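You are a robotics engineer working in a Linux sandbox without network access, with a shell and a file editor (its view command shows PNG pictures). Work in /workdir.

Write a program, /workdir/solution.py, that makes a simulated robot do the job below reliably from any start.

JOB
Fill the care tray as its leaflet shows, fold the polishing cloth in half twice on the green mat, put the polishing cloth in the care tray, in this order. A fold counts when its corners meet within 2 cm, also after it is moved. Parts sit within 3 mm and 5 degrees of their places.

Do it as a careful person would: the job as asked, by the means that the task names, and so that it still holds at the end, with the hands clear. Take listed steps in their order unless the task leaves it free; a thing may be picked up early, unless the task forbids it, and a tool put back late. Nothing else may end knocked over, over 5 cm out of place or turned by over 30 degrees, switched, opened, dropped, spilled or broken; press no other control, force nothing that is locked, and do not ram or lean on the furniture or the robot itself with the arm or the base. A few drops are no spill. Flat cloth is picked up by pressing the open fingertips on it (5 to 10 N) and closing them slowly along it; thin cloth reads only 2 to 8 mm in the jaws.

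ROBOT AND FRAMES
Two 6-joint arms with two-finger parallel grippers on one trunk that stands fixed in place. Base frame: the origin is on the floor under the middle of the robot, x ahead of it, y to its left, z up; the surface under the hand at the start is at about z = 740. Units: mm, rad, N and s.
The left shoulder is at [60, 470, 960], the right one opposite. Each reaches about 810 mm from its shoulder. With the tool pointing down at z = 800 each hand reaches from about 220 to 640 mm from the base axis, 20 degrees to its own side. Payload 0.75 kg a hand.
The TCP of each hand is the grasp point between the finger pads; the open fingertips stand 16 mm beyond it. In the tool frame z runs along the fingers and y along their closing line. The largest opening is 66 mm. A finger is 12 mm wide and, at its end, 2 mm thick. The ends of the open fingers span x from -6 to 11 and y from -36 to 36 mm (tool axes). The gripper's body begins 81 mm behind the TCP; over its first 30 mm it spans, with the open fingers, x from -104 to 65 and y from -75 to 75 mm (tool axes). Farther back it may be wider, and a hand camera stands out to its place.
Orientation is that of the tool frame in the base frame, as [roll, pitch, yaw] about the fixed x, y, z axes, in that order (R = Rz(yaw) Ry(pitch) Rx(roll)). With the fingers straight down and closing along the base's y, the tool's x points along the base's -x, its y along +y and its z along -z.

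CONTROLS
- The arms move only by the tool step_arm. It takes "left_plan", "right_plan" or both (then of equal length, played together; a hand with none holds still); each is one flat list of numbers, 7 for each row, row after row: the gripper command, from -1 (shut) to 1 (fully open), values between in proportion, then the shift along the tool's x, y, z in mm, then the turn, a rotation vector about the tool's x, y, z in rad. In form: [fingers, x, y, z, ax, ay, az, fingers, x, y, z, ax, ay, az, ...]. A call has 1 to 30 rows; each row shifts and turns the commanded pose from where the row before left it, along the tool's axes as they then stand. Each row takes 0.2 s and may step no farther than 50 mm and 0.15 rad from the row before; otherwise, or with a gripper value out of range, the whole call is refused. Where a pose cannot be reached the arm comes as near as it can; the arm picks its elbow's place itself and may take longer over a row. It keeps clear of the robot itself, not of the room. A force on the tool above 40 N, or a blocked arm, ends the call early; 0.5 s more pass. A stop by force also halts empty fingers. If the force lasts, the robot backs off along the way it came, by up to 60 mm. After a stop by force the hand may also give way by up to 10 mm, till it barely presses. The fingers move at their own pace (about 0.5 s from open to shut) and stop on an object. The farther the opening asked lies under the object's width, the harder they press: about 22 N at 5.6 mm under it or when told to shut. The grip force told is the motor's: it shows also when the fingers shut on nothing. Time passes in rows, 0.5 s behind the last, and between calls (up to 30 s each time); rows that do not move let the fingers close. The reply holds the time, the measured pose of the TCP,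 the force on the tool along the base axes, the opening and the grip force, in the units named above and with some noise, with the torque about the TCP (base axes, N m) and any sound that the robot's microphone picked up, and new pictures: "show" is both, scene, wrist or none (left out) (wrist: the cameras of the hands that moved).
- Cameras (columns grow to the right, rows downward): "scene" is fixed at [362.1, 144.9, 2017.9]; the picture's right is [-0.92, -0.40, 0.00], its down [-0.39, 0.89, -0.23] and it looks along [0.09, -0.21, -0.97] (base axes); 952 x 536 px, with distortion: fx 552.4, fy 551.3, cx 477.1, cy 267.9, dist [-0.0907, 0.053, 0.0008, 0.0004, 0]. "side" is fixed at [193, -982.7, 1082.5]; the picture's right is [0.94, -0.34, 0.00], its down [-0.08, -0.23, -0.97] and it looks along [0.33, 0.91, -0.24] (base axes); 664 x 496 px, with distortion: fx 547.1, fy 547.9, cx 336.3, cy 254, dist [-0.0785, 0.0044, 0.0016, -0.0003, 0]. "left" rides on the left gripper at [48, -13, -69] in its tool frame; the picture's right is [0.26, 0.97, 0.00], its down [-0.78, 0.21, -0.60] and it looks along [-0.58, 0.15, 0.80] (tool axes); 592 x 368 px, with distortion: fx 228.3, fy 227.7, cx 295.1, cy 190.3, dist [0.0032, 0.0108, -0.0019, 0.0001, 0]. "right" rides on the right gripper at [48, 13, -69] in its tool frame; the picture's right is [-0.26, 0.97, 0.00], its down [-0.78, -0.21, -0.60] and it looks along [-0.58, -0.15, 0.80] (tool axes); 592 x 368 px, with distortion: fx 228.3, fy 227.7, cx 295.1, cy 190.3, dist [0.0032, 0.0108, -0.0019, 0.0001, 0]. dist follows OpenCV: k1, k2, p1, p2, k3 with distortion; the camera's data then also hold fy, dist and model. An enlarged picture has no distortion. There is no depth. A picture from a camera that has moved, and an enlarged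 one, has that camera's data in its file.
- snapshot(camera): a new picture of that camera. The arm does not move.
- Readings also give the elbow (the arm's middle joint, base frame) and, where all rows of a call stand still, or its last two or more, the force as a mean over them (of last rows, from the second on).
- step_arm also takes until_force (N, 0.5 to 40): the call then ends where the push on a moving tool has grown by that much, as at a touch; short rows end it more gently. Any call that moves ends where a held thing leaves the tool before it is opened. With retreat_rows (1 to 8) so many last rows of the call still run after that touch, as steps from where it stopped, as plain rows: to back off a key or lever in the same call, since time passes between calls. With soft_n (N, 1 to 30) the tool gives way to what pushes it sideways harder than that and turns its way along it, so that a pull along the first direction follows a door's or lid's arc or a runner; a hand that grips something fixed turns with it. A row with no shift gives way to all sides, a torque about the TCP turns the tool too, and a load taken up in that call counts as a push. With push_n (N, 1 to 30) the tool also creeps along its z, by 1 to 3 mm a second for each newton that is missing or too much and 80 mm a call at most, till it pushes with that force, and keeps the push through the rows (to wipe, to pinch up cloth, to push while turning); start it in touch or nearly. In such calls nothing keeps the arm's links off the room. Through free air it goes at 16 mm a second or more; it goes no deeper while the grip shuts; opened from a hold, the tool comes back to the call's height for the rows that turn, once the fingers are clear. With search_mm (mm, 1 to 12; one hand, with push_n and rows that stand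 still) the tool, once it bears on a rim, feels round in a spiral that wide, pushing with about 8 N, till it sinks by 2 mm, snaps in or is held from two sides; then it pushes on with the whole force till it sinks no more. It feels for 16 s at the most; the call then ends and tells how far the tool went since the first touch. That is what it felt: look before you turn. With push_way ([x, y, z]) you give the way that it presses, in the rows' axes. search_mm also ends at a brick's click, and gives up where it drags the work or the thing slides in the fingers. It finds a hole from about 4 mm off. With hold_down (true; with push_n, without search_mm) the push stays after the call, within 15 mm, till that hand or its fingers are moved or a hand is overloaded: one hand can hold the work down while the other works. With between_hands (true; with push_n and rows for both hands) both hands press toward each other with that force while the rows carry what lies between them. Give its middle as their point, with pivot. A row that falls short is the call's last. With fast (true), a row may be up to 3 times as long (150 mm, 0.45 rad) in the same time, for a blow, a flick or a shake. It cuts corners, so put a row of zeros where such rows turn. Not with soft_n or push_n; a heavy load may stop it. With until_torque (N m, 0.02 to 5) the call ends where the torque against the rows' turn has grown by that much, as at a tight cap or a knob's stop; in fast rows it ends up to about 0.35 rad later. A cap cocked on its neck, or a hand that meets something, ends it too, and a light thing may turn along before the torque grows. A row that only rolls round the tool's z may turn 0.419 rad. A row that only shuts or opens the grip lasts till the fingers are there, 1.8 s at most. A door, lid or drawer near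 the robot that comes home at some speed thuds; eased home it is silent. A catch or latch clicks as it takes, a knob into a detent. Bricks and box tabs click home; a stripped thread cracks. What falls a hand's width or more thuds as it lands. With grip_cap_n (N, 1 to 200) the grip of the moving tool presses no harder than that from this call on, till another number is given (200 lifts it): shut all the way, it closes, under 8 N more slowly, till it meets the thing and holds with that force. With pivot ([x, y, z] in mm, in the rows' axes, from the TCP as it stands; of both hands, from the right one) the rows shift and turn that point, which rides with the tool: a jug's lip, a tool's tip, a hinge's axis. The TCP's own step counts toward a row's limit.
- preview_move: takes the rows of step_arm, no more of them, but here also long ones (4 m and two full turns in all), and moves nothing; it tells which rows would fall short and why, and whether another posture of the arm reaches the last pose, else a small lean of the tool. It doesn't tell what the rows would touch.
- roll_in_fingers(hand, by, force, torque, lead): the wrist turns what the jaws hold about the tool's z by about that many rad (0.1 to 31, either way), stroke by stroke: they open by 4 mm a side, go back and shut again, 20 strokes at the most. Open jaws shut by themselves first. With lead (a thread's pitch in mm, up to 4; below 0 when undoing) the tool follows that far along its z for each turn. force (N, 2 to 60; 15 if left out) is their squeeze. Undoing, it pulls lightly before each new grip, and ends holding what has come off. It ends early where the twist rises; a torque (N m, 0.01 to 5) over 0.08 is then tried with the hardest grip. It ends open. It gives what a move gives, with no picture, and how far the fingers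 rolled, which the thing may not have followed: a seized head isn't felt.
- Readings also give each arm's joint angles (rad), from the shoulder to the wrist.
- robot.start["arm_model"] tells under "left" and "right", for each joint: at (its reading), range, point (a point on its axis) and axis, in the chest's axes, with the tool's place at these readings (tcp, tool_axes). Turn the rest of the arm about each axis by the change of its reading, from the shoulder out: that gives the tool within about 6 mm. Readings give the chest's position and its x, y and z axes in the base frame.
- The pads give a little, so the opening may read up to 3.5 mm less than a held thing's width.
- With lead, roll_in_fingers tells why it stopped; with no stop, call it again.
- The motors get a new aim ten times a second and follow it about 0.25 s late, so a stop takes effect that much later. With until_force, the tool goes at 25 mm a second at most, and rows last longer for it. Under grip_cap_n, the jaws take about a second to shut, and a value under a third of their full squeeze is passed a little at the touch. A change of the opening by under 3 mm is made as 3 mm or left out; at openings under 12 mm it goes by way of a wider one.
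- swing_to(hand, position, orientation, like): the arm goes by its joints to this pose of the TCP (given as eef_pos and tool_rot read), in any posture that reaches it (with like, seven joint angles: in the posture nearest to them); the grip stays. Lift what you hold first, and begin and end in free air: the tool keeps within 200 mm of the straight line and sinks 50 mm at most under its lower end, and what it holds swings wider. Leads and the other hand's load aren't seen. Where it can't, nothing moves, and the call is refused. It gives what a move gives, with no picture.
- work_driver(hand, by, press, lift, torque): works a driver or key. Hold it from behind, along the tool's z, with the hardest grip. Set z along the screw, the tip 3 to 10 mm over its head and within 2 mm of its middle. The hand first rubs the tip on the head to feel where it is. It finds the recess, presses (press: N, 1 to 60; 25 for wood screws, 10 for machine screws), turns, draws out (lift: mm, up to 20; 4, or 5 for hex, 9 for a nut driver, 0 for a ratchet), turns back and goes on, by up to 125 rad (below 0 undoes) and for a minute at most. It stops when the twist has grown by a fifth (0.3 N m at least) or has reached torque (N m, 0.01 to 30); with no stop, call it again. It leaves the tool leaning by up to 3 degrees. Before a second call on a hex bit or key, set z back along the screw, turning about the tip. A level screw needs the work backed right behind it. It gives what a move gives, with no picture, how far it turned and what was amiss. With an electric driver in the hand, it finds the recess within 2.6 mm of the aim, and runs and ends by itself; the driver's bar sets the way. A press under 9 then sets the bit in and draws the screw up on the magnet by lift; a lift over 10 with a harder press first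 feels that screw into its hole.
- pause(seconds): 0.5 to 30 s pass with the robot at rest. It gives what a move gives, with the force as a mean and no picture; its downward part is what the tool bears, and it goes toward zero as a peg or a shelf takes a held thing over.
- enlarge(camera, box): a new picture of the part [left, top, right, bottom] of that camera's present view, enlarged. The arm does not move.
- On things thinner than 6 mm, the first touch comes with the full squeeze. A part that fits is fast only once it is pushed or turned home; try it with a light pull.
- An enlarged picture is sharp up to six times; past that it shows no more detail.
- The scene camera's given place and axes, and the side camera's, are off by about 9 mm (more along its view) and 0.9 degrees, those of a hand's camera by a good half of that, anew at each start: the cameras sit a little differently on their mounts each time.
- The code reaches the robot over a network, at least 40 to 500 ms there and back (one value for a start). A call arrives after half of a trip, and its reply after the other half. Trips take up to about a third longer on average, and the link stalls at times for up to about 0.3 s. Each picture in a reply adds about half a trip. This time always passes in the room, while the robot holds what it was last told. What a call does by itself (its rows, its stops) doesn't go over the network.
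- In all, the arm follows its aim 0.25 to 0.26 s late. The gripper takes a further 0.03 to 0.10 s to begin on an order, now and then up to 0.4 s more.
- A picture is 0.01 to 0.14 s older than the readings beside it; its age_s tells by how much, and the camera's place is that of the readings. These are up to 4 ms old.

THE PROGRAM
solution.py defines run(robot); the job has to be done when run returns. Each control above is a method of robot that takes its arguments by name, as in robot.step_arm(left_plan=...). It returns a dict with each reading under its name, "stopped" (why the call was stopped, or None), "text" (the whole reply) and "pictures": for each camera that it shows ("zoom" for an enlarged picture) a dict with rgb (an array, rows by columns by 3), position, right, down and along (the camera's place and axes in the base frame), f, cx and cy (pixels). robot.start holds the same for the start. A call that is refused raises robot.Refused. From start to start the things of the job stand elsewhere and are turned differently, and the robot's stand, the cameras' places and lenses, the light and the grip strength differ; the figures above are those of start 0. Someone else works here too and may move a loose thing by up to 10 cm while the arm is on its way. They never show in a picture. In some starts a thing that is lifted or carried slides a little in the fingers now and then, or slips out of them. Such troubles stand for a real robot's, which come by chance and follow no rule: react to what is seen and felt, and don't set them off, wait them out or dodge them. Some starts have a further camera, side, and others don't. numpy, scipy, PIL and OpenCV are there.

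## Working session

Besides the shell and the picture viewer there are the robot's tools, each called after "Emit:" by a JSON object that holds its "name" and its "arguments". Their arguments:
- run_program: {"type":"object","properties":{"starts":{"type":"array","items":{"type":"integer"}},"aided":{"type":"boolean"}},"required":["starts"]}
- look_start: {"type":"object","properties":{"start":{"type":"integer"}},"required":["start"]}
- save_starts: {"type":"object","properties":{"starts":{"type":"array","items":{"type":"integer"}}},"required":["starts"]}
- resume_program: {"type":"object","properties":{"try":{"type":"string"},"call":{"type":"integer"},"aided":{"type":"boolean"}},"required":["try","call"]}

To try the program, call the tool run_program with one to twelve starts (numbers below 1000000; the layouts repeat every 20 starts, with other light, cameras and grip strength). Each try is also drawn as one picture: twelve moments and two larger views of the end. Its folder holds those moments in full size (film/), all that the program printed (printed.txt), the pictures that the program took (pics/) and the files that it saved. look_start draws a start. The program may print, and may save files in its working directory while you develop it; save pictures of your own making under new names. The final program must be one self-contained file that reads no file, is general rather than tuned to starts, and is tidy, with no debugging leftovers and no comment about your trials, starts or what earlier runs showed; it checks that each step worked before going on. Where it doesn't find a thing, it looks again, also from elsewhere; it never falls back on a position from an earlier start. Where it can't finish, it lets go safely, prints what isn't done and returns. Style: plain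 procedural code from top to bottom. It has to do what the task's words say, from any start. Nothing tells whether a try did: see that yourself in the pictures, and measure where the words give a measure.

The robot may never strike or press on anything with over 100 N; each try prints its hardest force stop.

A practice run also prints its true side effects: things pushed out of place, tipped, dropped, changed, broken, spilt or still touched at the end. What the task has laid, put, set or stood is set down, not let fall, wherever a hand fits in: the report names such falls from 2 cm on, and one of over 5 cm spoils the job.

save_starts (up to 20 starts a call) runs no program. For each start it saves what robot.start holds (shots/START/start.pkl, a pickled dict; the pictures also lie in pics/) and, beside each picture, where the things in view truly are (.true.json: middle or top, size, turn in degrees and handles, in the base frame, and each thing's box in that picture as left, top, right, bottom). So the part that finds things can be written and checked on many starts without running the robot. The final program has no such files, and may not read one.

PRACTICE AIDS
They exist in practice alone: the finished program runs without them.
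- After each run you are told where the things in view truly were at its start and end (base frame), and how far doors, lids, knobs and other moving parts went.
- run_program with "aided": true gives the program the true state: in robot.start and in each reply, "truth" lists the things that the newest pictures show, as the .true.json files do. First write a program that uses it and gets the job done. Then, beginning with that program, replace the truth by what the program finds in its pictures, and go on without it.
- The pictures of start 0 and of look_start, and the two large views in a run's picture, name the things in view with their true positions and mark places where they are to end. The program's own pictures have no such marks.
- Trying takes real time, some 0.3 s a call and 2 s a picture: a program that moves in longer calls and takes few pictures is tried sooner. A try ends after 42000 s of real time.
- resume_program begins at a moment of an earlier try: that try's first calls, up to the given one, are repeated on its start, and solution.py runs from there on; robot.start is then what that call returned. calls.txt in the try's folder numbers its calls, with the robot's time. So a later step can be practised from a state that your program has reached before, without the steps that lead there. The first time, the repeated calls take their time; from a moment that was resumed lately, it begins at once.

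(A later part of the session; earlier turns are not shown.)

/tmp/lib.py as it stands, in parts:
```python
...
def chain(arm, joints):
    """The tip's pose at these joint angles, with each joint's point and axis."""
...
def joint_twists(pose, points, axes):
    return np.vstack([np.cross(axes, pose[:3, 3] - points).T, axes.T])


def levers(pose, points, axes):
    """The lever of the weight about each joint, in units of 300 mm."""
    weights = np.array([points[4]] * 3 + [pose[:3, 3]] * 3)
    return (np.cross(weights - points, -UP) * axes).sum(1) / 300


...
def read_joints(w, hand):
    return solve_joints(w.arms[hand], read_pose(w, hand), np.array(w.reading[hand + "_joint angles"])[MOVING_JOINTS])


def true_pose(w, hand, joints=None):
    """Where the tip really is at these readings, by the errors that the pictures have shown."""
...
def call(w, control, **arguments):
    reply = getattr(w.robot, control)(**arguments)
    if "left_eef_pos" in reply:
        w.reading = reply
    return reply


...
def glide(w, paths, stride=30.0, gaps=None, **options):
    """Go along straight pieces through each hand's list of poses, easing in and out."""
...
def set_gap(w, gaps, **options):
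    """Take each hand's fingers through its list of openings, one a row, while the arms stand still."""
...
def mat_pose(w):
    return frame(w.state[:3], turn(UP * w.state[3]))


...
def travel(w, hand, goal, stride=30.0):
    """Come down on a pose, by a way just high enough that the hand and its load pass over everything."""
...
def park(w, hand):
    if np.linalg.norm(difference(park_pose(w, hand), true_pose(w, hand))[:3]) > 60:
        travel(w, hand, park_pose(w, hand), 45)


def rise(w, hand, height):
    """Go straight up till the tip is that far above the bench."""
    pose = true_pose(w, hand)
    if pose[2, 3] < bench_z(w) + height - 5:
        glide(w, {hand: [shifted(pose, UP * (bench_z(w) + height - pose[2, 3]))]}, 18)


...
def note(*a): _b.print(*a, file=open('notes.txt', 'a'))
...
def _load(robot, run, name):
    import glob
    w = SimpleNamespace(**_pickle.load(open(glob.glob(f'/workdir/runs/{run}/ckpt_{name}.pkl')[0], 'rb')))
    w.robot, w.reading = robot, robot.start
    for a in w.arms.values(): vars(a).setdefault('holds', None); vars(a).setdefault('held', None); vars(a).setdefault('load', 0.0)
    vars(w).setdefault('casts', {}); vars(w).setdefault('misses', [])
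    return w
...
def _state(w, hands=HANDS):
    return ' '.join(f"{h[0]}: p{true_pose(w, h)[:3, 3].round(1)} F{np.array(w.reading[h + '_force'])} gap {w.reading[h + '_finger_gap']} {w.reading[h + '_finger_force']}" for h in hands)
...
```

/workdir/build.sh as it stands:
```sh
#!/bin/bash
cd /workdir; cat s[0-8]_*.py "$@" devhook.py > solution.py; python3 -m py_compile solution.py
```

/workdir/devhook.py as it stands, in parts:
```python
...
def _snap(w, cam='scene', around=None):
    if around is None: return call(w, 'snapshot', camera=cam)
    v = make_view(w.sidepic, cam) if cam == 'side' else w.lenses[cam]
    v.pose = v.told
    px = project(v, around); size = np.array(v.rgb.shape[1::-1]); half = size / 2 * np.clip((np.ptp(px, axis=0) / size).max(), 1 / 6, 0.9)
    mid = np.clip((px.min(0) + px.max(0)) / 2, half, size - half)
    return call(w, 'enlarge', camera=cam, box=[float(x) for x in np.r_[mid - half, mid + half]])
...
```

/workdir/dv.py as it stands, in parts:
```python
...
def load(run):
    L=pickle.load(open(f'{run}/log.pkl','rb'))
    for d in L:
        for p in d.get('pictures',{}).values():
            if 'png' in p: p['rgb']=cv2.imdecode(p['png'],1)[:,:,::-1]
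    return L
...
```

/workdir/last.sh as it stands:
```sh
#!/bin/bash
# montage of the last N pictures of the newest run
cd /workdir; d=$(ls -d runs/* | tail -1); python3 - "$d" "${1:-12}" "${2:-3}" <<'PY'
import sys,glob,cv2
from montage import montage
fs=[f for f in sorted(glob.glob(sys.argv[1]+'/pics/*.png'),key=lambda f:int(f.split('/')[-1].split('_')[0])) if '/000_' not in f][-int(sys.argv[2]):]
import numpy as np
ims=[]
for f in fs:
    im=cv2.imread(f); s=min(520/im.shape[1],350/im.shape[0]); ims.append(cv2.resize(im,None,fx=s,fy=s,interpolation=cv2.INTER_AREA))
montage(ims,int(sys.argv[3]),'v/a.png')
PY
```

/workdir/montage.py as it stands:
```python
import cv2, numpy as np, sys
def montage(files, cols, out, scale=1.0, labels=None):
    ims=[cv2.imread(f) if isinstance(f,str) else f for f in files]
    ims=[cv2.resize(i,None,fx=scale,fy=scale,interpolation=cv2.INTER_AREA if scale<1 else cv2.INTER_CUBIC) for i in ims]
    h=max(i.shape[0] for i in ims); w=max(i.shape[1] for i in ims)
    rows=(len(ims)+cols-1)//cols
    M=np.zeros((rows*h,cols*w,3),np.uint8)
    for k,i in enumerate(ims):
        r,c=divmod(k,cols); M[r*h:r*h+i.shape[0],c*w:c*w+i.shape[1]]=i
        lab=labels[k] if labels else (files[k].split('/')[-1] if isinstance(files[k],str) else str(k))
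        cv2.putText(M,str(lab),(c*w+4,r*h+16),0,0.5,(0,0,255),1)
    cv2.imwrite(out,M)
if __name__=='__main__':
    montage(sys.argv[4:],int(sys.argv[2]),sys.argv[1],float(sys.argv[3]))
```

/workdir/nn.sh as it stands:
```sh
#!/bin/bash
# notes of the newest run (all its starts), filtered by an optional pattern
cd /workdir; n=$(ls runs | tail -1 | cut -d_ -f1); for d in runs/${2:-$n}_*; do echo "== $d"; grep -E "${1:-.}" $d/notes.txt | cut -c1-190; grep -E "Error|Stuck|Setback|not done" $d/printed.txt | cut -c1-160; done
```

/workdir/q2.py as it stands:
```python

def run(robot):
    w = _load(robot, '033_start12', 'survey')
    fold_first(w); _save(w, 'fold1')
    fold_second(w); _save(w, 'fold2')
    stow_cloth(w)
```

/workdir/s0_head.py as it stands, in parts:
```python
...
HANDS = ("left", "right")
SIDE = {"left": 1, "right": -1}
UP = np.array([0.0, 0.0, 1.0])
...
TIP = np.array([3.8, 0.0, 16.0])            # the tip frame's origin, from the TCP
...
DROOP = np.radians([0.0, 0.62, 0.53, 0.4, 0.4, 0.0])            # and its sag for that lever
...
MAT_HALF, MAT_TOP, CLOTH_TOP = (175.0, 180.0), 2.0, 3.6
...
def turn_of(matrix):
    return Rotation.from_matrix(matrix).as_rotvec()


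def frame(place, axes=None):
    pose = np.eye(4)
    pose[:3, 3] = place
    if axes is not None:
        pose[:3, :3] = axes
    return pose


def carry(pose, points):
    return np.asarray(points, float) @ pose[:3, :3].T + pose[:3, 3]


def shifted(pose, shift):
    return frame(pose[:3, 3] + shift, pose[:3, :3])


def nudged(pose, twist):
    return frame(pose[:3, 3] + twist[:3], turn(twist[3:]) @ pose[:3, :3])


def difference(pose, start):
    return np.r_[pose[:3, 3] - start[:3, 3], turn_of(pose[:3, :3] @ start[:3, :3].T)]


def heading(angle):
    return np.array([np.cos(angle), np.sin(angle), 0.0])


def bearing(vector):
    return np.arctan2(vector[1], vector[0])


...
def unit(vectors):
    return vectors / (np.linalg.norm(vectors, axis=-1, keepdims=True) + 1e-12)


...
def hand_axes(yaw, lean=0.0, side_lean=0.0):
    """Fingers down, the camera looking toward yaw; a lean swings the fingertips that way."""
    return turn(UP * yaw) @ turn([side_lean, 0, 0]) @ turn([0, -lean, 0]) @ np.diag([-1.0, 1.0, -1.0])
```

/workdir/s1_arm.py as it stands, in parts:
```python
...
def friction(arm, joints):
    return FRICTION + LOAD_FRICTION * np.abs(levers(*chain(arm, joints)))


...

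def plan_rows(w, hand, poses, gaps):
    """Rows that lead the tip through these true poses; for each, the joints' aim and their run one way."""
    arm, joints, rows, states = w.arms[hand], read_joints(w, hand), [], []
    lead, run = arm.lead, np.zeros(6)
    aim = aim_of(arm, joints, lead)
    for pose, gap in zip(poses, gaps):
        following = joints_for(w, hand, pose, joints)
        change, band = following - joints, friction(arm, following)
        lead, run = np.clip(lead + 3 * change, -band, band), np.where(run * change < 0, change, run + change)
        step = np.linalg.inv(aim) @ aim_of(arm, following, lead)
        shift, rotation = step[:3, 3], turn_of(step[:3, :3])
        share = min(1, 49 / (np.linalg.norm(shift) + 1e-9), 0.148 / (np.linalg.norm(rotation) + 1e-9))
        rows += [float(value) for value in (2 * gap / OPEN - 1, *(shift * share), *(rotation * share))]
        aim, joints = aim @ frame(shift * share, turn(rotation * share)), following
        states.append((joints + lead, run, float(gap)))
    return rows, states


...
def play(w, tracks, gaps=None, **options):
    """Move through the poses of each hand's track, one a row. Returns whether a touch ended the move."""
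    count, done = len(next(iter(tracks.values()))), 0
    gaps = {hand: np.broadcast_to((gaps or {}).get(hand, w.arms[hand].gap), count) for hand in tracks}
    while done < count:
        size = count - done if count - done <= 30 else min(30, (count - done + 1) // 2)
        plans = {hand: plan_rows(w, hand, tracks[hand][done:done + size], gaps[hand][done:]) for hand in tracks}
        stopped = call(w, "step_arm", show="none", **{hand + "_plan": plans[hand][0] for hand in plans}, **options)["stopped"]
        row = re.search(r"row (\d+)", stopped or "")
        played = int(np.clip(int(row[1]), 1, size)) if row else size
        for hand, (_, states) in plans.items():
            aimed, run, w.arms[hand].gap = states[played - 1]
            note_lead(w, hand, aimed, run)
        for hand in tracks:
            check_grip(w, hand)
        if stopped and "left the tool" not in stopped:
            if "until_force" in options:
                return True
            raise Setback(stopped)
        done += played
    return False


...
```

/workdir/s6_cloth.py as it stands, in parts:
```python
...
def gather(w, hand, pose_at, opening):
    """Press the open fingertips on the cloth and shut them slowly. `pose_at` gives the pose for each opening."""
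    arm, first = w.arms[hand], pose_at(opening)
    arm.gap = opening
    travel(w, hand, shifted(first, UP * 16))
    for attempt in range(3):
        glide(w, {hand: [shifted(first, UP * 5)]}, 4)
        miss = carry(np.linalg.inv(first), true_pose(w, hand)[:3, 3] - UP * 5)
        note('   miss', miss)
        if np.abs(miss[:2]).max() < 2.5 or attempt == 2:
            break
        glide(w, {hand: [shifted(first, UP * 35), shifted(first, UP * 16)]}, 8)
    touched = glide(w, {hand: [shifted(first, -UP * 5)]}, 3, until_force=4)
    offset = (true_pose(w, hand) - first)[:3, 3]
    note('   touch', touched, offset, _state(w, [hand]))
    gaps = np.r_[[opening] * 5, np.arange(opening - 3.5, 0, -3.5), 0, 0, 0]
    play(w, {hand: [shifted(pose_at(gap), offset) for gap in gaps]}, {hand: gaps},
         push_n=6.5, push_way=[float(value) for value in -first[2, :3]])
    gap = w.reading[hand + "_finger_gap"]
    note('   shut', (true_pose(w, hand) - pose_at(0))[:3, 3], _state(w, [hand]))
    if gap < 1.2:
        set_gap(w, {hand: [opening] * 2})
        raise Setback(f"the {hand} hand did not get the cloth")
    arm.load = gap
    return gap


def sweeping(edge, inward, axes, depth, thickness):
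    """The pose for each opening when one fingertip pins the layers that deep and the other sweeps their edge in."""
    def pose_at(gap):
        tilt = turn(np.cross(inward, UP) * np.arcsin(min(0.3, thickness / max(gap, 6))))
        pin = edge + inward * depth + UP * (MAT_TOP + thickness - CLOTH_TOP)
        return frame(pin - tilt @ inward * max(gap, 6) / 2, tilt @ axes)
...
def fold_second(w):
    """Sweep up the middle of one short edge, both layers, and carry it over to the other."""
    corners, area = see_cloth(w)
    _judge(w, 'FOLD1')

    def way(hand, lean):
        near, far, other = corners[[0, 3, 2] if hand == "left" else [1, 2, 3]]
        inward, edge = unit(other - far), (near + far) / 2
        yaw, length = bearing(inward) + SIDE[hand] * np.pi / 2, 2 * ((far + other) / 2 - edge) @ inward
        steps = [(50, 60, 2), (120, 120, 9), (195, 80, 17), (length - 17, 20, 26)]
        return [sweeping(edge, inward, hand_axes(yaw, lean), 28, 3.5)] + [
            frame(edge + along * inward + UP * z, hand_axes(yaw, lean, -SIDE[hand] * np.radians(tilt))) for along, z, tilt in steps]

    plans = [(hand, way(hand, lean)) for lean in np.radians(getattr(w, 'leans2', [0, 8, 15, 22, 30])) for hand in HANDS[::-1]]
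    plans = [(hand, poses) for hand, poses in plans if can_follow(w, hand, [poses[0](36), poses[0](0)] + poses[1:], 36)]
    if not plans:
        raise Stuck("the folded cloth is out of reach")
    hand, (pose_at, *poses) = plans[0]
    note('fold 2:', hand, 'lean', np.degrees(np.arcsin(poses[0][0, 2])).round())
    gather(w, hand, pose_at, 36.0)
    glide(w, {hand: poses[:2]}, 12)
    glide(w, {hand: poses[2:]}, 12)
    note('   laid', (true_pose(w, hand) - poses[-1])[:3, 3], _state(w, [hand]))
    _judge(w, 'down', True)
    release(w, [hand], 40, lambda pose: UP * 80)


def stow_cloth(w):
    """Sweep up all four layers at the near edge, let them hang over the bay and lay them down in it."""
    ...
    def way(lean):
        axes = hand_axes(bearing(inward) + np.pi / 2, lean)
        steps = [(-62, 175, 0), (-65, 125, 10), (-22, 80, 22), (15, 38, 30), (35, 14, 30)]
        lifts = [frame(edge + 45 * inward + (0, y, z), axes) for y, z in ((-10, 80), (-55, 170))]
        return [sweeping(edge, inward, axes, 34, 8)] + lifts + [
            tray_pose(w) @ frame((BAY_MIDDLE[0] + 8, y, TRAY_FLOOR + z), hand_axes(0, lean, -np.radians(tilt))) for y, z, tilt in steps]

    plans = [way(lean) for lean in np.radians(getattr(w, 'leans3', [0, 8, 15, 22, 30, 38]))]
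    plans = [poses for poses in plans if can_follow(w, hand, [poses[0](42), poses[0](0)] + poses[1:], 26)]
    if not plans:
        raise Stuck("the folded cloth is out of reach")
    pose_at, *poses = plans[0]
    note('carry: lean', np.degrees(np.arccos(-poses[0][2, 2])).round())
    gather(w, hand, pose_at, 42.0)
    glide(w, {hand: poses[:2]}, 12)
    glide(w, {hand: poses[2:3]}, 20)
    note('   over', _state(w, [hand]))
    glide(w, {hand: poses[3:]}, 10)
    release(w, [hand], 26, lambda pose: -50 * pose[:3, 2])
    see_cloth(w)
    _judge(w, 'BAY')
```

```bash
cd /workdir && cat > q3.py <<'E'

def run(robot):
    w = _load(robot, '033_start12', 'survey'); rng = np.random.default_rng(1)
    for hand in HANDS:
        arm = w.arms[hand]
        travel(w, hand, frame(carry(mat_pose(w), (-60, SIDE[hand] * 100, 110)), hand_axes(0.0)))
        call(w, 'pause', seconds=0.6)
        q0 = read_joints(w, hand); cmd = q0 + arm.lead - DROOP * levers(*chain(arm, q0)); base = cmd.copy(); X, Y = [], []
        for k in range(16):
            new = base + np.radians(rng.uniform(-1.5, 1.5, 6))
            step = np.linalg.inv(chain(arm, cmd)[0] @ frame(-TIP)) @ chain(arm, new)[0] @ frame(-TIP); cmd = new
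            call(w, 'step_arm', show='none', **{hand + '_plan': [1.0, *map(float, step[:3, 3]), *map(float, turn_of(step[:3, :3]))] + [1.0, 0, 0, 0, 0, 0, 0] * 4})
            q = read_joints(w, hand); pose, pts, axes = chain(arm, q); J = joint_twists(pose @ frame(-TIP), pts, axes)
            X.append(cmd - q); Y.append(J.T @ np.r_[np.array(w.reading[hand + '_force']) / 1000, w.reading[hand + '_wrist_torque']])
        X, Y = np.array(X), np.array(Y)
        for j in range(6):
            p = np.polyfit(X[:, j], Y[:, j], 1); note(hand, j, 'K Nm/rad', p.round(2), 'rms', (np.polyval(p, X[:, j]) - Y[:, j]).std().round(3), 'range', Y[:, j].min().round(2), Y[:, j].max().round(2), np.degrees([X[:, j].min(), X[:, j].max()]))
        park(w, hand)
E
./build.sh q3.py
```

```text
(no output)
```

Emit:
{"name": "resume_program", "arguments": {"try": "033_start12", "call": 50}}

```text
start 12: the program ran to its end; ended at 177 s after 38 calls; force stops 0; side effects: none; picture: runs/035_start12/film.png
truly, at the start (base frame, mm): polish tin middle [421.0, 244.0, 758.0], turned 155.0 degrees; oil bottle middle [331.0, 229.0, 784.0], turned -67.0 degrees; wax brush middle [479.0, 377.0, 781.0], turned -111.0 degrees; beech touch up pen middle [500.0, 220.0, 792.0], turned -90.0 degrees; white touch up pen middle [500.0, 300.0, 792.0], turned -90.0 degrees; beech filler stick middle [665.0, 277.0, 770.0], turned -81.0 degrees; white filler stick middle [698.0, 192.0, 770.0], turned -148.0 degrees; polishing cloth middle [475.0, -19.0, 744.0], its own corners [[323.0, 108.0, 743.0], [340.0, -169.0, 743.0], [626.0, -137.0, 743.0], [611.0, 118.0, 743.0]], 94% lying open; green mat top [470.0, -15.0, 742.0], turned -90.0 degrees; care tray top [526.0, -320.0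, 744.0], turned -90.0 degrees; care tray middle [470.0, -320.0, 755.0], turned -90.0 degrees; small drawer box middle [570.0, 580.0, 762.0], turned -90.0 degrees
truly, at the end (base frame, mm): polish tin middle [421.0, 244.0, 758.0], turned 155.0 degrees; oil bottle middle [331.0, 229.0, 784.0], turned -67.0 degrees; wax brush middle [479.0, 377.0, 781.0], turned -111.0 degrees; beech touch up pen middle [500.0, 220.0, 792.0], turned -90.0 degrees; white touch up pen middle [500.0, 300.0, 792.0], turned -90.0 degrees; beech filler stick middle [665.0, 277.0, 770.0], turned -81.0 degrees; white filler stick middle [698.0, 192.0, 770.0], turned -148.0 degrees; polishing cloth middle [475.0, -19.0, 744.0], its own corners [[323.0, 108.0, 743.0], [340.0, -169.0, 743.0], [626.0, -137.0, 743.0], [611.0, 118.0, 743.0]], 94% lying open; green mat top [470.0, -15.0, 742.0], turned -90.0 degrees; care tray top [526.0, -320.0, 744.0], turned -90.0 degrees; riser side middle [365.0, -630.0, 780.0], turned 90.0 degrees; riser divider middle [435.0, -630.0, 780.0], turned 90.0 degrees; riser side middle [505.0, -630.0, 780.0], turned 90.0 degrees; care tray middle [470.0, -320.0, 755.0], turned -90.0 degrees; small drawer box middle [570.0, 580.0, 762.0], turned -90.0 degrees
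cpu 0.4
```

```bash
cd /workdir && ./nn.sh
```

```text
== runs/035_start12
left 0 K Nm/rad [-38.22  -0.04] rms 0.145 range -0.33 0.27 [-0.27  0.23]
left 1 K Nm/rad [-8.99  0.09] rms 0.449 range -0.54 1.14 [-1.92  0.09]
left 2 K Nm/rad [-69.82  -0.09] rms 0.953 range -1.74 1.45 [-0.54  0.24]
left 3 K Nm/rad [-5.84  0.02] rms 0.069 range -0.15 0.13 [-0.09  0.6 ]
left 4 K Nm/rad [-173.28    0.48] rms 0.454 range -1.29 1.04 [-0.25  0.54]
left 5 K Nm/rad [ 1.01 -0.  ] rms 0.018 range -0.05 0.03 [-0.38  0.15]
right 0 K Nm/rad [26.22 -0.1 ] rms 0.219 range -0.42 0.35 [0.07 0.43]
right 1 K Nm/rad [-44.    -0.81] rms 0.351 range -0.97 0.83 [-2.22 -0.29]
right 2 K Nm/rad [-58.5   -0.23] rms 0.513 range -1.16 0.97 [-0.93  0.35]
right 3 K Nm/rad [-4.82  0.01] rms 0.085 range -0.2 0.14 [-0.13  0.38]
right 4 K Nm/rad [-47.39  -0.08] rms 0.351 range -0.94 0.6 [-0.25  0.51]
right 5 K Nm/rad [-1.25  0.01] rms 0.018 range -0.02 0.05 [-0.34  0.46]
```

```bash
cd /workdir && cat > q3.py <<'E'

def run(robot):
    w = _load(robot, '033_start12', 'survey')
    hand = 'right'; arm = w.arms[hand]
    spots = [(-90, -110), (-90, -40), (-90, 30), (-10, -110), (-10, -40), (-110, -75), (-110, 0), (-50, -75), (-50, 0), (10, -80)]
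    for k, (x, y) in enumerate(spots):
        mode, tilt = [('push', 0), ('push', 0.5), ('push', 0.9), ('own', 0.5), ('own', 0.9)][k % 5]
        first = frame(carry(mat_pose(w), (x, y, CLOTH_TOP)), hand_axes(0.0)); arm.gap = 36.0
        out = heading(bearing(first[:3, 3] - arm.shoulder)); B = np.array([out, np.cross(UP, out), UP])
        travel(w, hand, shifted(first, UP * 16)); glide(w, {hand: [shifted(first, UP * 5)]}, 4)
        glide(w, {hand: [shifted(first, -UP * 5)]}, 3, until_force=4)
        p0 = true_pose(w, hand); F0 = np.array(w.reading[hand + '_force'])
        def rep(tag): note('  ', tag, B @ (true_pose(w, hand) - p0)[:3, 3], 'turn', np.degrees(B @ difference(true_pose(w, hand), p0)[3:]), 'F', B @ w.reading[hand + '_force'], w.reading[hand + '_finger_gap'])
        note(mode, tilt, (x, y), 'touch', B @ (p0 - first)[:3, 3], B @ F0)
        way = unit(-UP - tilt * out) @ p0[:3, :3]; gaps = np.r_[np.arange(36 - 3.5, 0, -3.5), 0, 0, 0]
        if mode == 'push':
            opt = dict(push_n=6.5 * float(way[2]), push_way=[float(v) for v in way])
            set_gap(w, {hand: [36] * 6}, **opt); rep('press')
            set_gap(w, {hand: np.r_[[36] * 3, gaps]}, **opt); rep('shut ')
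        else:
            for d in range(3):
                call(w, 'step_arm', show='none', right_plan=[2 * 36 / 66 - 1, *map(float, way / way[2] * 4), 0, 0, 0] + [2 * 36 / 66 - 1, 0, 0, 0, 0, 0, 0] * 3); rep('press')
            set_gap(w, {hand: gaps}); rep('shut ')
        set_gap(w, {hand: [36] * 2}); rise(w, hand, 50)
E
./build.sh q3.py
```

```text
(no output)
```

Emit:
{"name": "resume_program", "arguments": {"try": "033_start12", "call": 50}}

```text
start 12: the program ran to its end; ended at 321 s after 79 calls; force stops 0; side effects: none; picture: runs/036_start12/film.png
truly, at the start (base frame, mm): polish tin middle [421.0, 244.0, 758.0], turned 155.0 degrees; oil bottle middle [331.0, 229.0, 784.0], turned -67.0 degrees; wax brush middle [479.0, 377.0, 781.0], turned -111.0 degrees; beech touch up pen middle [500.0, 220.0, 792.0], turned -90.0 degrees; white touch up pen middle [500.0, 300.0, 792.0], turned -90.0 degrees; beech filler stick middle [665.0, 277.0, 770.0], turned -81.0 degrees; white filler stick middle [698.0, 192.0, 770.0], turned -148.0 degrees; polishing cloth middle [475.0, -19.0, 744.0], its own corners [[323.0, 108.0, 743.0], [340.0, -169.0, 743.0], [626.0, -137.0, 743.0], [611.0, 118.0, 743.0]], 94% lying open; green mat top [470.0, -15.0, 742.0], turned -90.0 degrees; care tray top [526.0, -320.0, 744.0], turned -90.0 degrees; care tray middle [470.0, -320.0, 755.0], turned -90.0 degrees; small drawer box middle [570.0, 580.0, 762.0], turned -90.0 degrees
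truly, at the end (base frame, mm): polish tin middle [421.0, 244.0, 758.0], turned 155.0 degrees; oil bottle middle [331.0, 229.0, 784.0], turned -67.0 degrees; wax brush middle [479.0, 377.0, 781.0], turned -111.0 degrees; beech touch up pen middle [500.0, 220.0, 792.0], turned -90.0 degrees; white touch up pen middle [500.0, 300.0, 792.0], turned -90.0 degrees; beech filler stick middle [665.0, 277.0, 770.0], turned -81.0 degrees; white filler stick middle [698.0, 192.0, 770.0], turned -148.0 degrees; polishing cloth middle [459.0, -33.0, 746.0], its own corners [[299.0, 79.0, 743.0], [346.0, -177.0, 743.0], [614.0, -142.0, 743.0], [584.0, 108.0, 743.0]], 87% lying open; green mat top [470.0, -15.0, 742.0], turned -90.0 degrees; care tray top [526.0, -320.0, 744.0], turned -90.0 degrees; care tray middle [470.0, -320.0, 755.0], turned -90.0 degrees; care kit leaflet middle [817.0, -108.0, 873.0], turned -83.0 degrees; small drawer box middle [570.0, 580.0, 762.0], turned -90.0 degrees
cpu 1.4
```

```bash
cd /workdir && ./nn.sh
```

```text
== runs/036_start12
push 0 (-90, -110) touch [1.69 0.23 1.72] [-1.97  0.33  0.8 ]
   press [ 1.03  0.42 -0.2 ] turn [ 0.35 -0.27 -0.52] F [-2.97  0.07 11.5 ] 36.4
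   shut  [ 1.88 -1.31 -0.49] turn [ 0.26 -0.33 -0.52] F [-3.47 -0.13  8.5 ] 2.2
push 0.5 (-90, -40) touch [0.21 1.12 2.22] [-3.59 -0.29  0.4 ]
   press [ 1.34 -0.24 -0.5 ] turn [ 0.   -0.87 -0.1 ] F [ 1.15 -0.49  7.7 ] 35.3
   !! 12 stopped in row 9 (right hand): the held thing left the tool; the commanded pose is now the measured one
   shut  [ 0.56 -1.66 -0.48] turn [-0.04 -0.64 -0.51] F [1.35 0.56 1.  ] 1.8
push 0.9 (-90, 30) touch [-0.32 -1.49  3.2 ] [-6.52  0.17  0.6 ]
   press [-1.17 -1.39 -1.63] turn [ 0.14 -0.39  0.01] F [6.93 0.11 6.3 ] 36.0
   shut  [-3.54 -1.02 -1.8 ] turn [ 0.15 -0.69 -0.03] F [6.66 0.16 8.2 ] 2.9
own 0.5 (-10, -110) touch [-1.88 -1.48  0.99] [0.83 0.21 2.7 ]
   press [-0.08  0.04  0.01] turn [-0.01 -0.86  0.34] F [6.83 0.67 6.2 ] 36.0
   press [0.05 0.02 0.02] turn [-0.03 -1.23  0.39] F [ 5.7  -0.21  8.6 ] 36.0
   press [ 0.01 -0.06  0.44] turn [-0.07 -1.71  0.51] F [ 4.84 -0.93 12.4 ] 36.0
   shut  [-4.02 -7.49 -0.08] turn [-0.22 -1.27  0.09] F [-1.79 -2.28 14.4 ] 0.0
own 0.9 (-10, -40) touch [ 0.67 -2.14  1.41] [-2.26  0.3   2.8 ]
   press [-0.28 -0.04  0.03] turn [-0.05 -0.68  0.14] F [7.35 0.1  5.5 ] 35.6
   press [-0.42 -0.16  0.13] turn [-0.01 -1.19  0.29] F [ 8.63 -0.19  6.9 ] 35.6
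   press [-1.52  0.02  0.25] turn [-0.01 -1.75  0.43] F [ 9.75 -0.76  7.7 ] 35.3
   shut  [-5.2  -1.26  0.05] turn [ 0.08 -1.15  0.26] F [ 0.71 -0.29  8.4 ] 2.2
push 0 (-110, -75) touch [-1.3   0.32  1.92] [-0.51 -0.16  2.2 ]
   press [ 1.43 -0.03 -0.19] turn [-0.08 -0.2   0.  ] F [-7.16 -0.53 10.6 ] 35.6
   shut  [ 2.12 -0.86 -0.2 ] turn [-0.05 -0.24 -0.12] F [-3.54 -0.56  8.6 ] 2.5
push 0.5 (-110, 0) touch [ 0.04 -0.58  1.85] [-1.78  0.49  0.8 ]
   press [ 0.28  0.18 -0.11] turn [ 0.07 -0.6   0.35] F [0.14 0.33 7.5 ] 35.6
   shut  [ 0.4  -1.57  0.32] turn [-0.03 -0.87  0.2 ] F [-2.33  0.23  5.6 ] 2.2
push 0.9 (-50, -75) touch [ 0.45 -1.36  1.5 ] [ 4.09 -0.48  4.2 ]
   press [-0.27  0.06  0.02] turn [-0.01 -0.73 -0.02] F [4.89 0.43 5.  ] 35.6
   shut  [-3.86 -2.44 -0.32] turn [-0.1  -0.85 -0.22] F [ 1.62 -0.8   7.4 ] 3.2
own 0.5 (-50, 0) touch [-1.34 -0.47  2.3 ] [-5.25  0.76  0.5 ]
   press [-0.23 -0.5  -0.85] turn [-0.14  0.05 -0.5 ] F [ 3.39 -0.21  2.1 ] 36.4
   press [-0.14 -0.45 -1.13] turn [-0.2  -0.44 -0.52] F [ 5.03 -0.17  7.4 ] 36.0
   press [-0.03 -0.49 -1.21] turn [-0.21 -0.87 -0.33] F [ 5.89 -0.76  9.9 ] 36.4
   shut  [-0.88 -0.85 -0.85] turn [-0.34 -1.08 -0.55] F [-1.46 -1.7   9.  ] 2.5
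own 0.9 (10, -80) touch [-0.11 -1.37  1.38] [1.06 0.   0.5 ]
   press [ 0.08 -0.09 -0.19] turn [-0.   -0.68  0.11] F [ 6.2  -1.55  5.6 ] 35.6
   press [-0.28 -0.19 -0.3 ] turn [ 0.05 -1.38  0.41] F [ 8.72 -0.03  5.4 ] 35.3
   press [-1.27 -0.02 -0.05] turn [-0.02 -1.99  0.55] F [ 8.97 -0.51  8.1 ] 34.9
   shut  [-4.78 -4.12 -0.23] turn [-0.02 -1.44 -0.03] F [-3.49 -1.73  5.9 ] 2.2
```

```bash
cd /workdir && python3 - <<'E'
import pickle,numpy as np
np.set_printoptions(precision=3,suppress=True,linewidth=170)
L=pickle.load(open('runs/034_start12/log.pkl','rb')); k=0
for i,(n,kw,r) in enumerate(L):
    if 'push_n' in kw:
        k+=1
        if k in (1,3):
            h='left' if 'left_plan' in kw else 'right'
            print(np.array(kw[h+'_plan']).reshape(-1,7)[[0,1,2,5,6,7,10,-6,-5,-4,-1]],kw['push_way']); print(L[i-1][2]['text'][:200]); print(r['text'][:420]); print(r['time_s']-L[i-1][2]['time_s'],np.array(r[h+'_joint angles'])-L[i-1][2][h+'_joint angles'])
L=pickle.load(open('runs/036_start12/log.pkl','rb'))
for i,(n,kw,r) in enumerate(L[:8]):
    if 'push_n' in kw: print(r['text'][:220]); print(r['time_s']-L[i-1][2]['time_s'])
E
```

```text
[[ 0.697 -2.648  3.69  -3.521  0.005  0.008 -0.001]
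 [ 0.697  0.     0.     0.     0.     0.    -0.   ]
 [ 0.697 -0.     0.     0.     0.     0.    -0.   ]
 [ 0.591  0.     0.     0.     0.     0.    -0.   ]
 [ 0.485  0.     0.     0.     0.     0.    -0.   ]
 [ 0.379  0.     0.     0.     0.     0.    -0.   ]
 [ 0.061  0.     0.     0.     0.     0.    -0.   ]
 [-0.682  0.     0.     0.     0.     0.    -0.   ]
 [-0.788  0.     0.     0.     0.     0.    -0.   ]
 [-0.894  0.     0.     0.     0.     0.    -0.   ]
 [-1.     0.     0.     0.     0.     0.    -0.   ]] [0.27563735581699916, -0.0, 0.9612616959383189]
time_s: 112.2
left_eef_pos: [469.6, 95.0, 760.1]
left_tool_rot: [3.138, 0.274, 1.527]
left_force: [-0.3, 0.8, 4.4]
left_wrist_torque: [-0.01, 0.18, -0.01]
left_finger_gap: 56.5
left_finger_force: 1.1

time_s: 122.8
left_eef_pos: [474.4, 87.6, 759.9]
left_tool_rot: [3.129, 0.283, 1.522]
left_force: [-1.8, 1.3, 7.7]
left_mean force: [-2.1, 1.06, 7.6]
left_wrist_torque: [0.02, 0.0, -0.01]
left_finger_gap: 2.2
left_finger_force: 11.6
left_joint angles: [0.668, 0.883, 0.0, 1.22, 0.288, 0.881, -1.117]
left_elbow: [271.8, 303.1, 1104.0]
right_eef_pos: [266.4, -565.9, 1005.8]
right_tool_rot: [3.035, 0.047, 3.033]
right_fo
10.599999999999994 [ 0.005  0.021  0.    -0.042  0.002  0.007  0.004]
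[[ 0.091 -2.894  1.043 -2.126 -0.002  0.003 -0.   ]
 [ 0.091  0.     0.     0.    -0.    -0.     0.   ]
 [ 0.091  0.    -0.     0.    -0.    -0.     0.   ]
 [-0.015 -0.399  0.795  0.694 -0.013 -0.003  0.002]
 [-0.121  0.028  1.621 -0.812 -0.014 -0.     0.   ]
 [-0.227 -0.692  2.788 -2.315 -0.021 -0.003 -0.001]
 [-0.545 -1.189  0.9    0.028 -0.044 -0.     0.001]
 [-0.758  0.119  6.242 -0.036 -0.002  0.001 -0.007]
 [-0.864  0.389  0.394  0.823  0.001  0.001  0.   ]
 [-0.97   0.     0.    -0.    -0.     0.     0.   ]
 [-1.     0.     0.     0.    -0.     0.     0.   ]] [-3.998373587450548e-18, -0.09722222222222186, 0.9952626987414794]
time_s: 174.7
left_eef_pos: [251.7, 577.6, 1004.9]
left_tool_rot: [-3.119, -0.03, 3.049]
left_force: [-1.2, -0.5, -0.8]
left_wrist_torque: [0.03, -0.1, 0.0]
left_finger_gap: 21.6
left_finger_force: 0.
time_s: 179.4
left_eef_pos: [251.8, 577.7, 1005.0]
left_tool_rot: [-3.119, -0.03, 3.049]
left_force: [-0.6, 0.0, -0.4]
left_mean force: [-0.69, -0.21, -0.51]
left_wrist_torque: [-0.02, -0.05, 0.02]
left_finger_gap: 21.6
left_finger_force: 0.0
left_joint angles: [-0.513, -0.419, 0.0, 2.169, 0.0, 1.429, -0.606]
left_elbow: [0.9, 437.1, 1258.0]
right_eef_pos: [407.9, -140.0, 769.9]
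right_tool_rot: [2.754, -0.049, 2.917]
4.700000000000017 [-0.056 -0.016  0.     0.063  0.344 -0.182 -0.344]
time_s: 113.4
left_eef_pos: [254.2, 575.7, 1006.8]
left_tool_rot: [-3.114, -0.033, 3.056]
left_force: [0.7, 0.0, 0.2]
left_mean force: [0.26, 0.03, -0.23]
left_wrist_torque: [-0.01, 0.0, -0.01]
left_finger_gap: 65.9
left
2.4000000000000057
time_s: 126.9
left_eef_pos: [254.1, 575.7, 1007.0]
left_tool_rot: [-3.114, -0.033, 3.056]
left_force: [1.1, -0.5, 1.1]
left_mean force: [0.33, 0.08, -0.05]
left_wrist_torque: [0.03, -0.01, 0.03]
left_finger_gap: 65.9
lef
13.5
```

```bash
cd /workdir && python3 - <<'E'
s=open('s1_arm.py').read()
s=s.replace('''def plan_rows(w, hand, poses, gaps):
    """Rows that lead the tip through these true poses; for each, the joints' aim and their run one way."""''','''def plan_rows(w, hand, poses, gaps, pressing):
    """Rows that lead the tip through these true poses; for each, the joints' aim and their run one way.

    In free air each joint is aimed ahead by its friction. A pressing hand would only skid from that."""''')
s=s.replace('''        lead, run = np.clip(lead + 3 * change, -band, band), np.where(run * change < 0, change, run + change)
''','''        lead = lead if pressing else np.clip(lead + 3 * change, -band, band)
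        run = np.where(run * change < 0, change, run + change)
''')
s=s.replace('''gaps[hand][done:]) for hand in tracks}''','''gaps[hand][done:], "push_n" in options)
                 for hand in tracks}''')
open('s1_arm.py','w').write(s)
s=open('s6_cloth.py').read()
s=s.replace('''    offset = (true_pose(w, hand) - first)[:3, 3]
    note('   touch', touched, offset, _state(w, [hand]))
    gaps = np.r_[[opening] * 5, np.arange(opening - 3.5, 0, -3.5), 0, 0, 0]
    play(w, {hand: [shifted(pose_at(gap), offset) for gap in gaps]}, {hand: gaps},
''','''    touch, gaps = true_pose(w, hand), np.r_[[opening] * 5, np.linspace(opening, 0, 1 + int(opening / 3.4)), 0]
    note('   touch', touched, (touch - first)[:3, 3], _state(w, [hand]))
    play(w, {hand: [nudged(touch, difference(pose_at(gap), first)) for gap in gaps]}, {hand: gaps},
''')
open('s6_cloth.py','w').write(s)
E
./build.sh q2.py
```

```text
(no output)
```

Emit:
{"name": "resume_program", "arguments": {"try": "033_start12", "call": 50, "aided": true}}

```text
start 12: the program ran to its end; ended at 228 s after 41 calls; force stops 0; side effects: ck cloth is still touched; picture: runs/037_start12/film.png
truly, at the start (base frame, mm): polish tin middle [421.0, 244.0, 758.0], turned 155.0 degrees; oil bottle middle [331.0, 229.0, 784.0], turned -67.0 degrees; wax brush middle [479.0, 377.0, 781.0], turned -111.0 degrees; beech touch up pen middle [500.0, 220.0, 792.0], turned -90.0 degrees; white touch up pen middle [500.0, 300.0, 792.0], turned -90.0 degrees; beech filler stick middle [665.0, 277.0, 770.0], turned -81.0 degrees; white filler stick middle [698.0, 192.0, 770.0], turned -148.0 degrees; polishing cloth middle [475.0, -19.0, 744.0], its own corners [[323.0, 108.0, 743.0], [340.0, -169.0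, 743.0], [626.0, -137.0, 743.0], [611.0, 118.0, 743.0]], 94% lying open; green mat top [470.0, -15.0, 742.0], turned -90.0 degrees; care tray top [526.0, -320.0, 744.0], turned -90.0 degrees; care tray middle [470.0, -320.0, 755.0], turned -90.0 degrees; small drawer box middle [570.0, 580.0, 762.0], turned -90.0 degrees
truly, at the end (base frame, mm): polish tin middle [421.0, 244.0, 758.0], turned 155.0 degrees; oil bottle middle [331.0, 229.0, 784.0], turned -67.0 degrees; wax brush middle [479.0, 377.0, 781.0], turned -111.0 degrees; beech touch up pen middle [500.0, 220.0, 792.0], turned -90.0 degrees; white touch up pen middle [500.0, 300.0, 792.0], turned -90.0 degrees; beech filler stick middle [665.0, 277.0, 770.0], turned -81.0 degrees; white filler stick middle [698.0, 192.0, 770.0], turned -148.0 degrees; polishing cloth middle [518.0, -359.0, 827.0], its own corners [[514.0, -296.0, 745.0], [573.0, -373.0, 798.0], [585.0, -377.0, 787.0], [518.0, -294.0, 747.0]], 14% lying open; green mat top [470.0, -15.0, 742.0], turned -90.0 degrees; care tray top [526.0, -320.0, 744.0], turned -90.0 degrees; care tray middle [470.0, -320.0, 755.0], turned -90.0 degrees; riser side middle [505.0, -630.0, 780.0], turned 90.0 degrees; riser divider middle [435.0, -630.0, 780.0], turned 90.0 degrees; riser side middle [365.0, -630.0, 780.0], turned 90.0 degrees; riser back middle [665.0, -710.0, 780.0], turned -90.0 degrees; care kit leaflet middle [817.0, -108.0, 873.0], turned -83.0 degrees
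Traceback (most recent call last):
  File "solution.py", line 1632, in run
    try: _run(lg)
         ~~~~^^^^
  File "solution.py", line 1605, in run
    stow_cloth(w)
    ~~~~~~~~~~^^^
  File "solution.py", line 1592, in stow_cloth
    glide(w, {hand: poses[2:3]}, 20)
    ~~~~~^^^^^^^^^^^^^^^^^^^^^^^^^^^
  File "solution.py", line 332, in glide
    return play(w, tracks, gaps, **options)
  File "solution.py", line 310, in play
    check_grip(w, hand)
    ~~~~~~~~~~^^^^^^^^^
  File "solution.py", line 292, in check_grip
    raise Setback(f"the {name or 'cloth'} slipped out of the {hand} hand")
<run_path>.Setback: the cloth slipped out of the right hand
cpu 2.9
```

```bash
cd /workdir && ./nn.sh
```

```text
== runs/037_start12
   cloth [[327.1, 101.8], [343.2, -173.3], [628.8, -143.9], [615.5, 112.3]] sides [276. 287. 257. 289.] area 77647
fold 1: shift 0 leans [16, 16, 16, 16] half 126.9
   miss [-1.19  1.17 -1.1 ]
   touch True [ 2.25 -3.35  3.11] l: p[474.8  81.7 746.5] F[ 1.3 -0.1  1. ] gap 56.2 0.4
   shut [ 5.36 -8.08  3.05] l: p[477.9  77.  746.4] F[-2.7  2.8  8.3] gap 2.2 9.7
   miss [-0.59 -3.88 -2.13]
   miss [-1.35 -2.14 -0.75]
   touch True [ 1.8  -0.35  3.26] r: p[ 486.6 -137.   746.6] F[-3.8 -2.1  0.2] gap 56.2 0.1
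   shut [4.73 4.66 2.71] r: p[ 489.6 -132.   746.1] F[-0.1 -0.9  8.8] gap 2.9 23.0
   hang 233.8 l: p[480.3  93.2 902. ] F[ 0.5 -4.7 -3.4] gap 2.2 9.2 r: p[ 479.5 -140.2  888.5] F[ 0.3  4.  -1.8] gap 2.9 23.0
   HANG near, far [np.float64(133.0), np.float64(133.0), np.float64(118.0), np.float64(118.0)]
   laid 239.6 l: p[330.5 101.8 756.7] F[ 0.1 -9.2  1.3] gap 2.2 9.2 r: p[ 326.2 -137.8  755.4] F[1.2 9.8 0.1] gap 2.9 22.3
checkpoint fold1 after call 68
   cloth [[306.1, 106.0], [318.0, -174.7], [443.3, -174.0], [449.6, 115.8]] sides [281. 125. 290. 144.] area 39660
FOLD1 gaps 5 3 [-2, -5, -1] [2, -1, -2] at [[451.0, 116.0], [443.0, -172.0]] top 765.0
fold 2: right lean 0.0
   miss [-1.08 -1.61 -0.36]
   touch True [ 1.74 -1.4   1.77] r: p[ 382.7 -165.7  745.3] F[-1.5 -1.2  2.1] gap 35.6 0.1
   shut [ 7.91 -6.18  2.99] r: p[ 389.2 -155.4  747.3] F[ 0.4 -3.1  9.6] gap 4.0 23.3
   laid [1.17 0.92 1.14] r: p[387.9 102.8 764.5] F[-1.9 -4.2  0.6] gap 2.5 23.0
down worst 21 NR-NL [-7, 5, 14] FR-FL [-9, 7, 15] NL-FL [-2, -3, -2] NR-FR [0, -5, -3] top 779.0
checkpoint fold2 after call 81
   cloth [[317.8, 119.5], [305.9, -20.5], [448.0, -21.9], [442.4, 125.1]] sides [141. 142. 147. 125.] area 21204
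FOLD2 worst 17 NR-NL [-5, 7, 5] FR-FL [-9, 12, 1] NL-FL [-2, -3, -2] NR-FR [2, -8, 2] top 774.0
carry: lean 0.0
   miss [ 1.48 -1.06  1.98]
   touch True [ 1.59 -1.4   2.75] r: p[326.8  46.9 748.5] F[-0.6 -0.5  1.6] gap 42.8 0.2
   shut [-4.98  5.12 -2.97] r: p[337.9  52.  745.9] F[-5.  -6.7  7.8] gap 8.3 21.6
    raise Setback(f"the {name or 'cloth'} slipped out of the {hand} hand")
<run_path>.Setback: the cloth slipped out of the right hand
```

```bash
cd /workdir && python3 - <<'E'
s=open('s6_cloth.py').read()
s=s.replace('''    play(w, {hand: [nudged(touch, difference(pose_at(gap), first)) for gap in gaps]}, {hand: gaps},
         push_n=6.5, push_way=[float(value) for value in -first[2, :3]])
''','''    sweep = unit(difference(pose_at(0), first)[:3] * [1, 1, 0])
    way = unit(-UP - 0.45 * heading(bearing(first[:3, 3] - arm.shoulder)))
    track = [shifted(nudged(touch, difference(pose_at(gap), first)), sweep * np.interp(opening - gap, (0, 7, 40), (0, 4, 6))) for gap in gaps]
    play(w, {hand: track}, {hand: gaps}, push_n=6.0, push_way=[float(value) for value in way @ first[:3, :3]])
''')
s=s.replace("sweeping(edge, inward, axes, 34, 8)","sweeping(edge, inward, axes, DEEP, 8)").replace("poses[0](42)","poses[0](DEEP + 8)").replace("gather(w, hand, pose_at, 42.0)","gather(w, hand, pose_at, DEEP + 8.0); _film(w, hand)")
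s=s.replace("""    glide(w, {hand: poses[:2]}, 12)
    glide(w, {hand: poses[2:3]}, 20)
    note('   over', _state(w, [hand]))
    glide(w, {hand: poses[3:]}, 10)
""","""    glide(w, {hand: poses[:2]}, 12); _film(w, hand)
    glide(w, {hand: poses[2:3]}, 20)
    note('   over', _state(w, [hand]))
    glide(w, {hand: poses[3:]}, 10); _film(w, hand)
""")
open('s6_cloth.py','w').write(s)
s=open('devhook.py').read()
s+='''
def _film(w, hand):
    if not getattr(w, 'film', False): return
    p = true_pose(w, hand)[:3, 3]; note('   film', _state(w, [hand]))
    _snap(w, hand, carry(true_pose(w, hand), [(x, y, z) for x in (-20, 20) for y in (-60, 60) for z in (-20, 40)]))
    if getattr(w, 'sidepic', None) is not None: _snap(w, 'side', np.array([p + (x, y, z) for x in (-110, 110) for y in (-60, 60) for z in (-90, 50)]))
def _sidepic(w):
    import json
    d = json.load(open('/workdir/runs/033_start12/pics/000_side.json')); L = _pickle.load(open('/workdir/runs/033_start12/log.pkl', 'rb'))
    p = dict(L[0][2]['pictures']['side']); p['rgb'] = cv2.imdecode(p['png'], 1); w.sidepic = p; w.film = True
'''
open('devhook.py','w').write(s)
E
cat > q3.py <<'E'
DEEP = 48
def run(robot):
    w = _load(robot, '037_start12', 'fold2'); _sidepic(w)
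    stow_cloth(w)
E
./build.sh q3.py
```

```text
(no output)
```

Emit:
{"name": "resume_program", "arguments": {"try": "037_start12", "call": 81, "aided": true}}

```text
start 12: the program ran to its end; ended at 240 s after 22 calls; force stops 0; side effects: none; picture: runs/038_start12/film.png
truly, at the start (base frame, mm): polish tin middle [421.0, 244.0, 758.0], turned 155.0 degrees; oil bottle middle [331.0, 229.0, 784.0], turned -67.0 degrees; wax brush middle [479.0, 377.0, 781.0], turned -111.0 degrees; beech touch up pen middle [500.0, 220.0, 792.0], turned -90.0 degrees; white touch up pen middle [500.0, 300.0, 792.0], turned -90.0 degrees; beech filler stick middle [665.0, 277.0, 770.0], turned -81.0 degrees; white filler stick middle [698.0, 192.0, 770.0], turned -148.0 degrees; polishing cloth middle [475.0, -19.0, 744.0], its own corners [[323.0, 108.0, 743.0], [340.0, -169.0, 743.0], [626.0, -137.0, 743.0], [611.0, 118.0, 743.0]], 94% lying open; green mat top [470.0, -15.0, 742.0], turned -90.0 degrees; care tray top [526.0, -320.0, 744.0], turned -90.0 degrees; care tray middle [470.0, -320.0, 755.0], turned -90.0 degrees; small drawer box middle [570.0, 580.0, 762.0], turned -90.0 degrees
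truly, at the end (base frame, mm): polish tin middle [421.0, 244.0, 758.0], turned 155.0 degrees; oil bottle middle [331.0, 229.0, 784.0], turned -67.0 degrees; wax brush middle [479.0, 377.0, 781.0], turned -111.0 degrees; beech touch up pen middle [500.0, 220.0, 792.0], turned -90.0 degrees; white touch up pen middle [500.0, 300.0, 792.0], turned -90.0 degrees; beech filler stick middle [665.0, 277.0, 770.0], turned -81.0 degrees; white filler stick middle [698.0, 192.0, 770.0], turned -148.0 degrees; polishing cloth middle [530.0, -315.0, 754.0], its own corners [[584.0, -382.0, 745.0], [601.0, -372.0, 748.0], [604.0, -370.0, 750.0], [599.0, -365.0, 745.0]], 25% lying open; green mat top [470.0, -15.0, 742.0], turned -90.0 degrees; care tray top [526.0, -320.0, 744.0], turned -90.0 degrees; riser side middle [365.0, -630.0, 780.0], turned 90.0 degrees; riser divider middle [435.0, -630.0, 780.0], turned 90.0 degrees; riser side middle [505.0, -630.0, 780.0], turned 90.0 degrees; care tray middle [470.0, -320.0, 755.0], turned -90.0 degrees; small drawer box middle [570.0, 580.0, 762.0], turned -90.0 degrees
cpu 1.4
```

```bash
cd /workdir && ./nn.sh; ls runs/038*/pics | grep png | tr '\n' ' '; ./last.sh 11 3
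```

```text
== runs/038_start12
   cloth [[317.8, 119.5], [305.9, -20.5], [448.0, -21.9], [442.4, 125.1]] sides [141. 142. 147. 125.] area 21206
FOLD2 worst 17 NR-NL [-5, 7, 5] FR-FL [-9, 12, 1] NL-FL [-2, -3, -2] NR-FR [2, -8, 2] top 774.0
carry: lean 0.0
   miss [ 0.43 -1.1   2.77]
   touch True [2.18 0.37 6.6 ] r: p[334.3  48.1 752.3] F[-2.5 -6.2  1.5] gap 55.8 0.1
   shut [-0.58  3.71 -2.93] r: p[356.3  49.4 745.9] F[-2.2  0.2 10.8] gap 4.3 23.1
   film r: p[356.3  49.4 745.9] F[-2.2  0.2 10.8] gap 4.3 23.1
   film r: p[360.5 -15.3 910.6] F[ 4.   7.4 -0.2] gap 4.0 23.0
   over r: p[ 535.7 -388.8  918. ] F[-3.7 -1.  -0.6] gap 4.0 22.1
   film r: p[ 536.6 -289.4  758.8] F[-5.4 -2.7  1.1] gap 4.0 22.7
   cloth [[479.4, -251.6], [459.1, -389.5], [611.0, -375.5], [604.0, -262.1]] sides [139. 153. 114. 125.] area 18915
BAY worst 24 NR-NL [17, 10, 3] FR-FL [5, -5, 5] NL-FL [-15, -17, 0] NR-FR [-3, -2, -2] top 780.0
   hull in bay [[-69.0, -59.0], [79.0, -50.0], [74.0, 68.0], [-50.0, 80.0]]
107_scene.png 108_zoom.png 109_zoom.png 115_zoom.png 116_zoom.png 118_zoom.png 119_zoom.png 123_zoom.png 124_zoom.png 128_scene.png 129_zoom.png 
```

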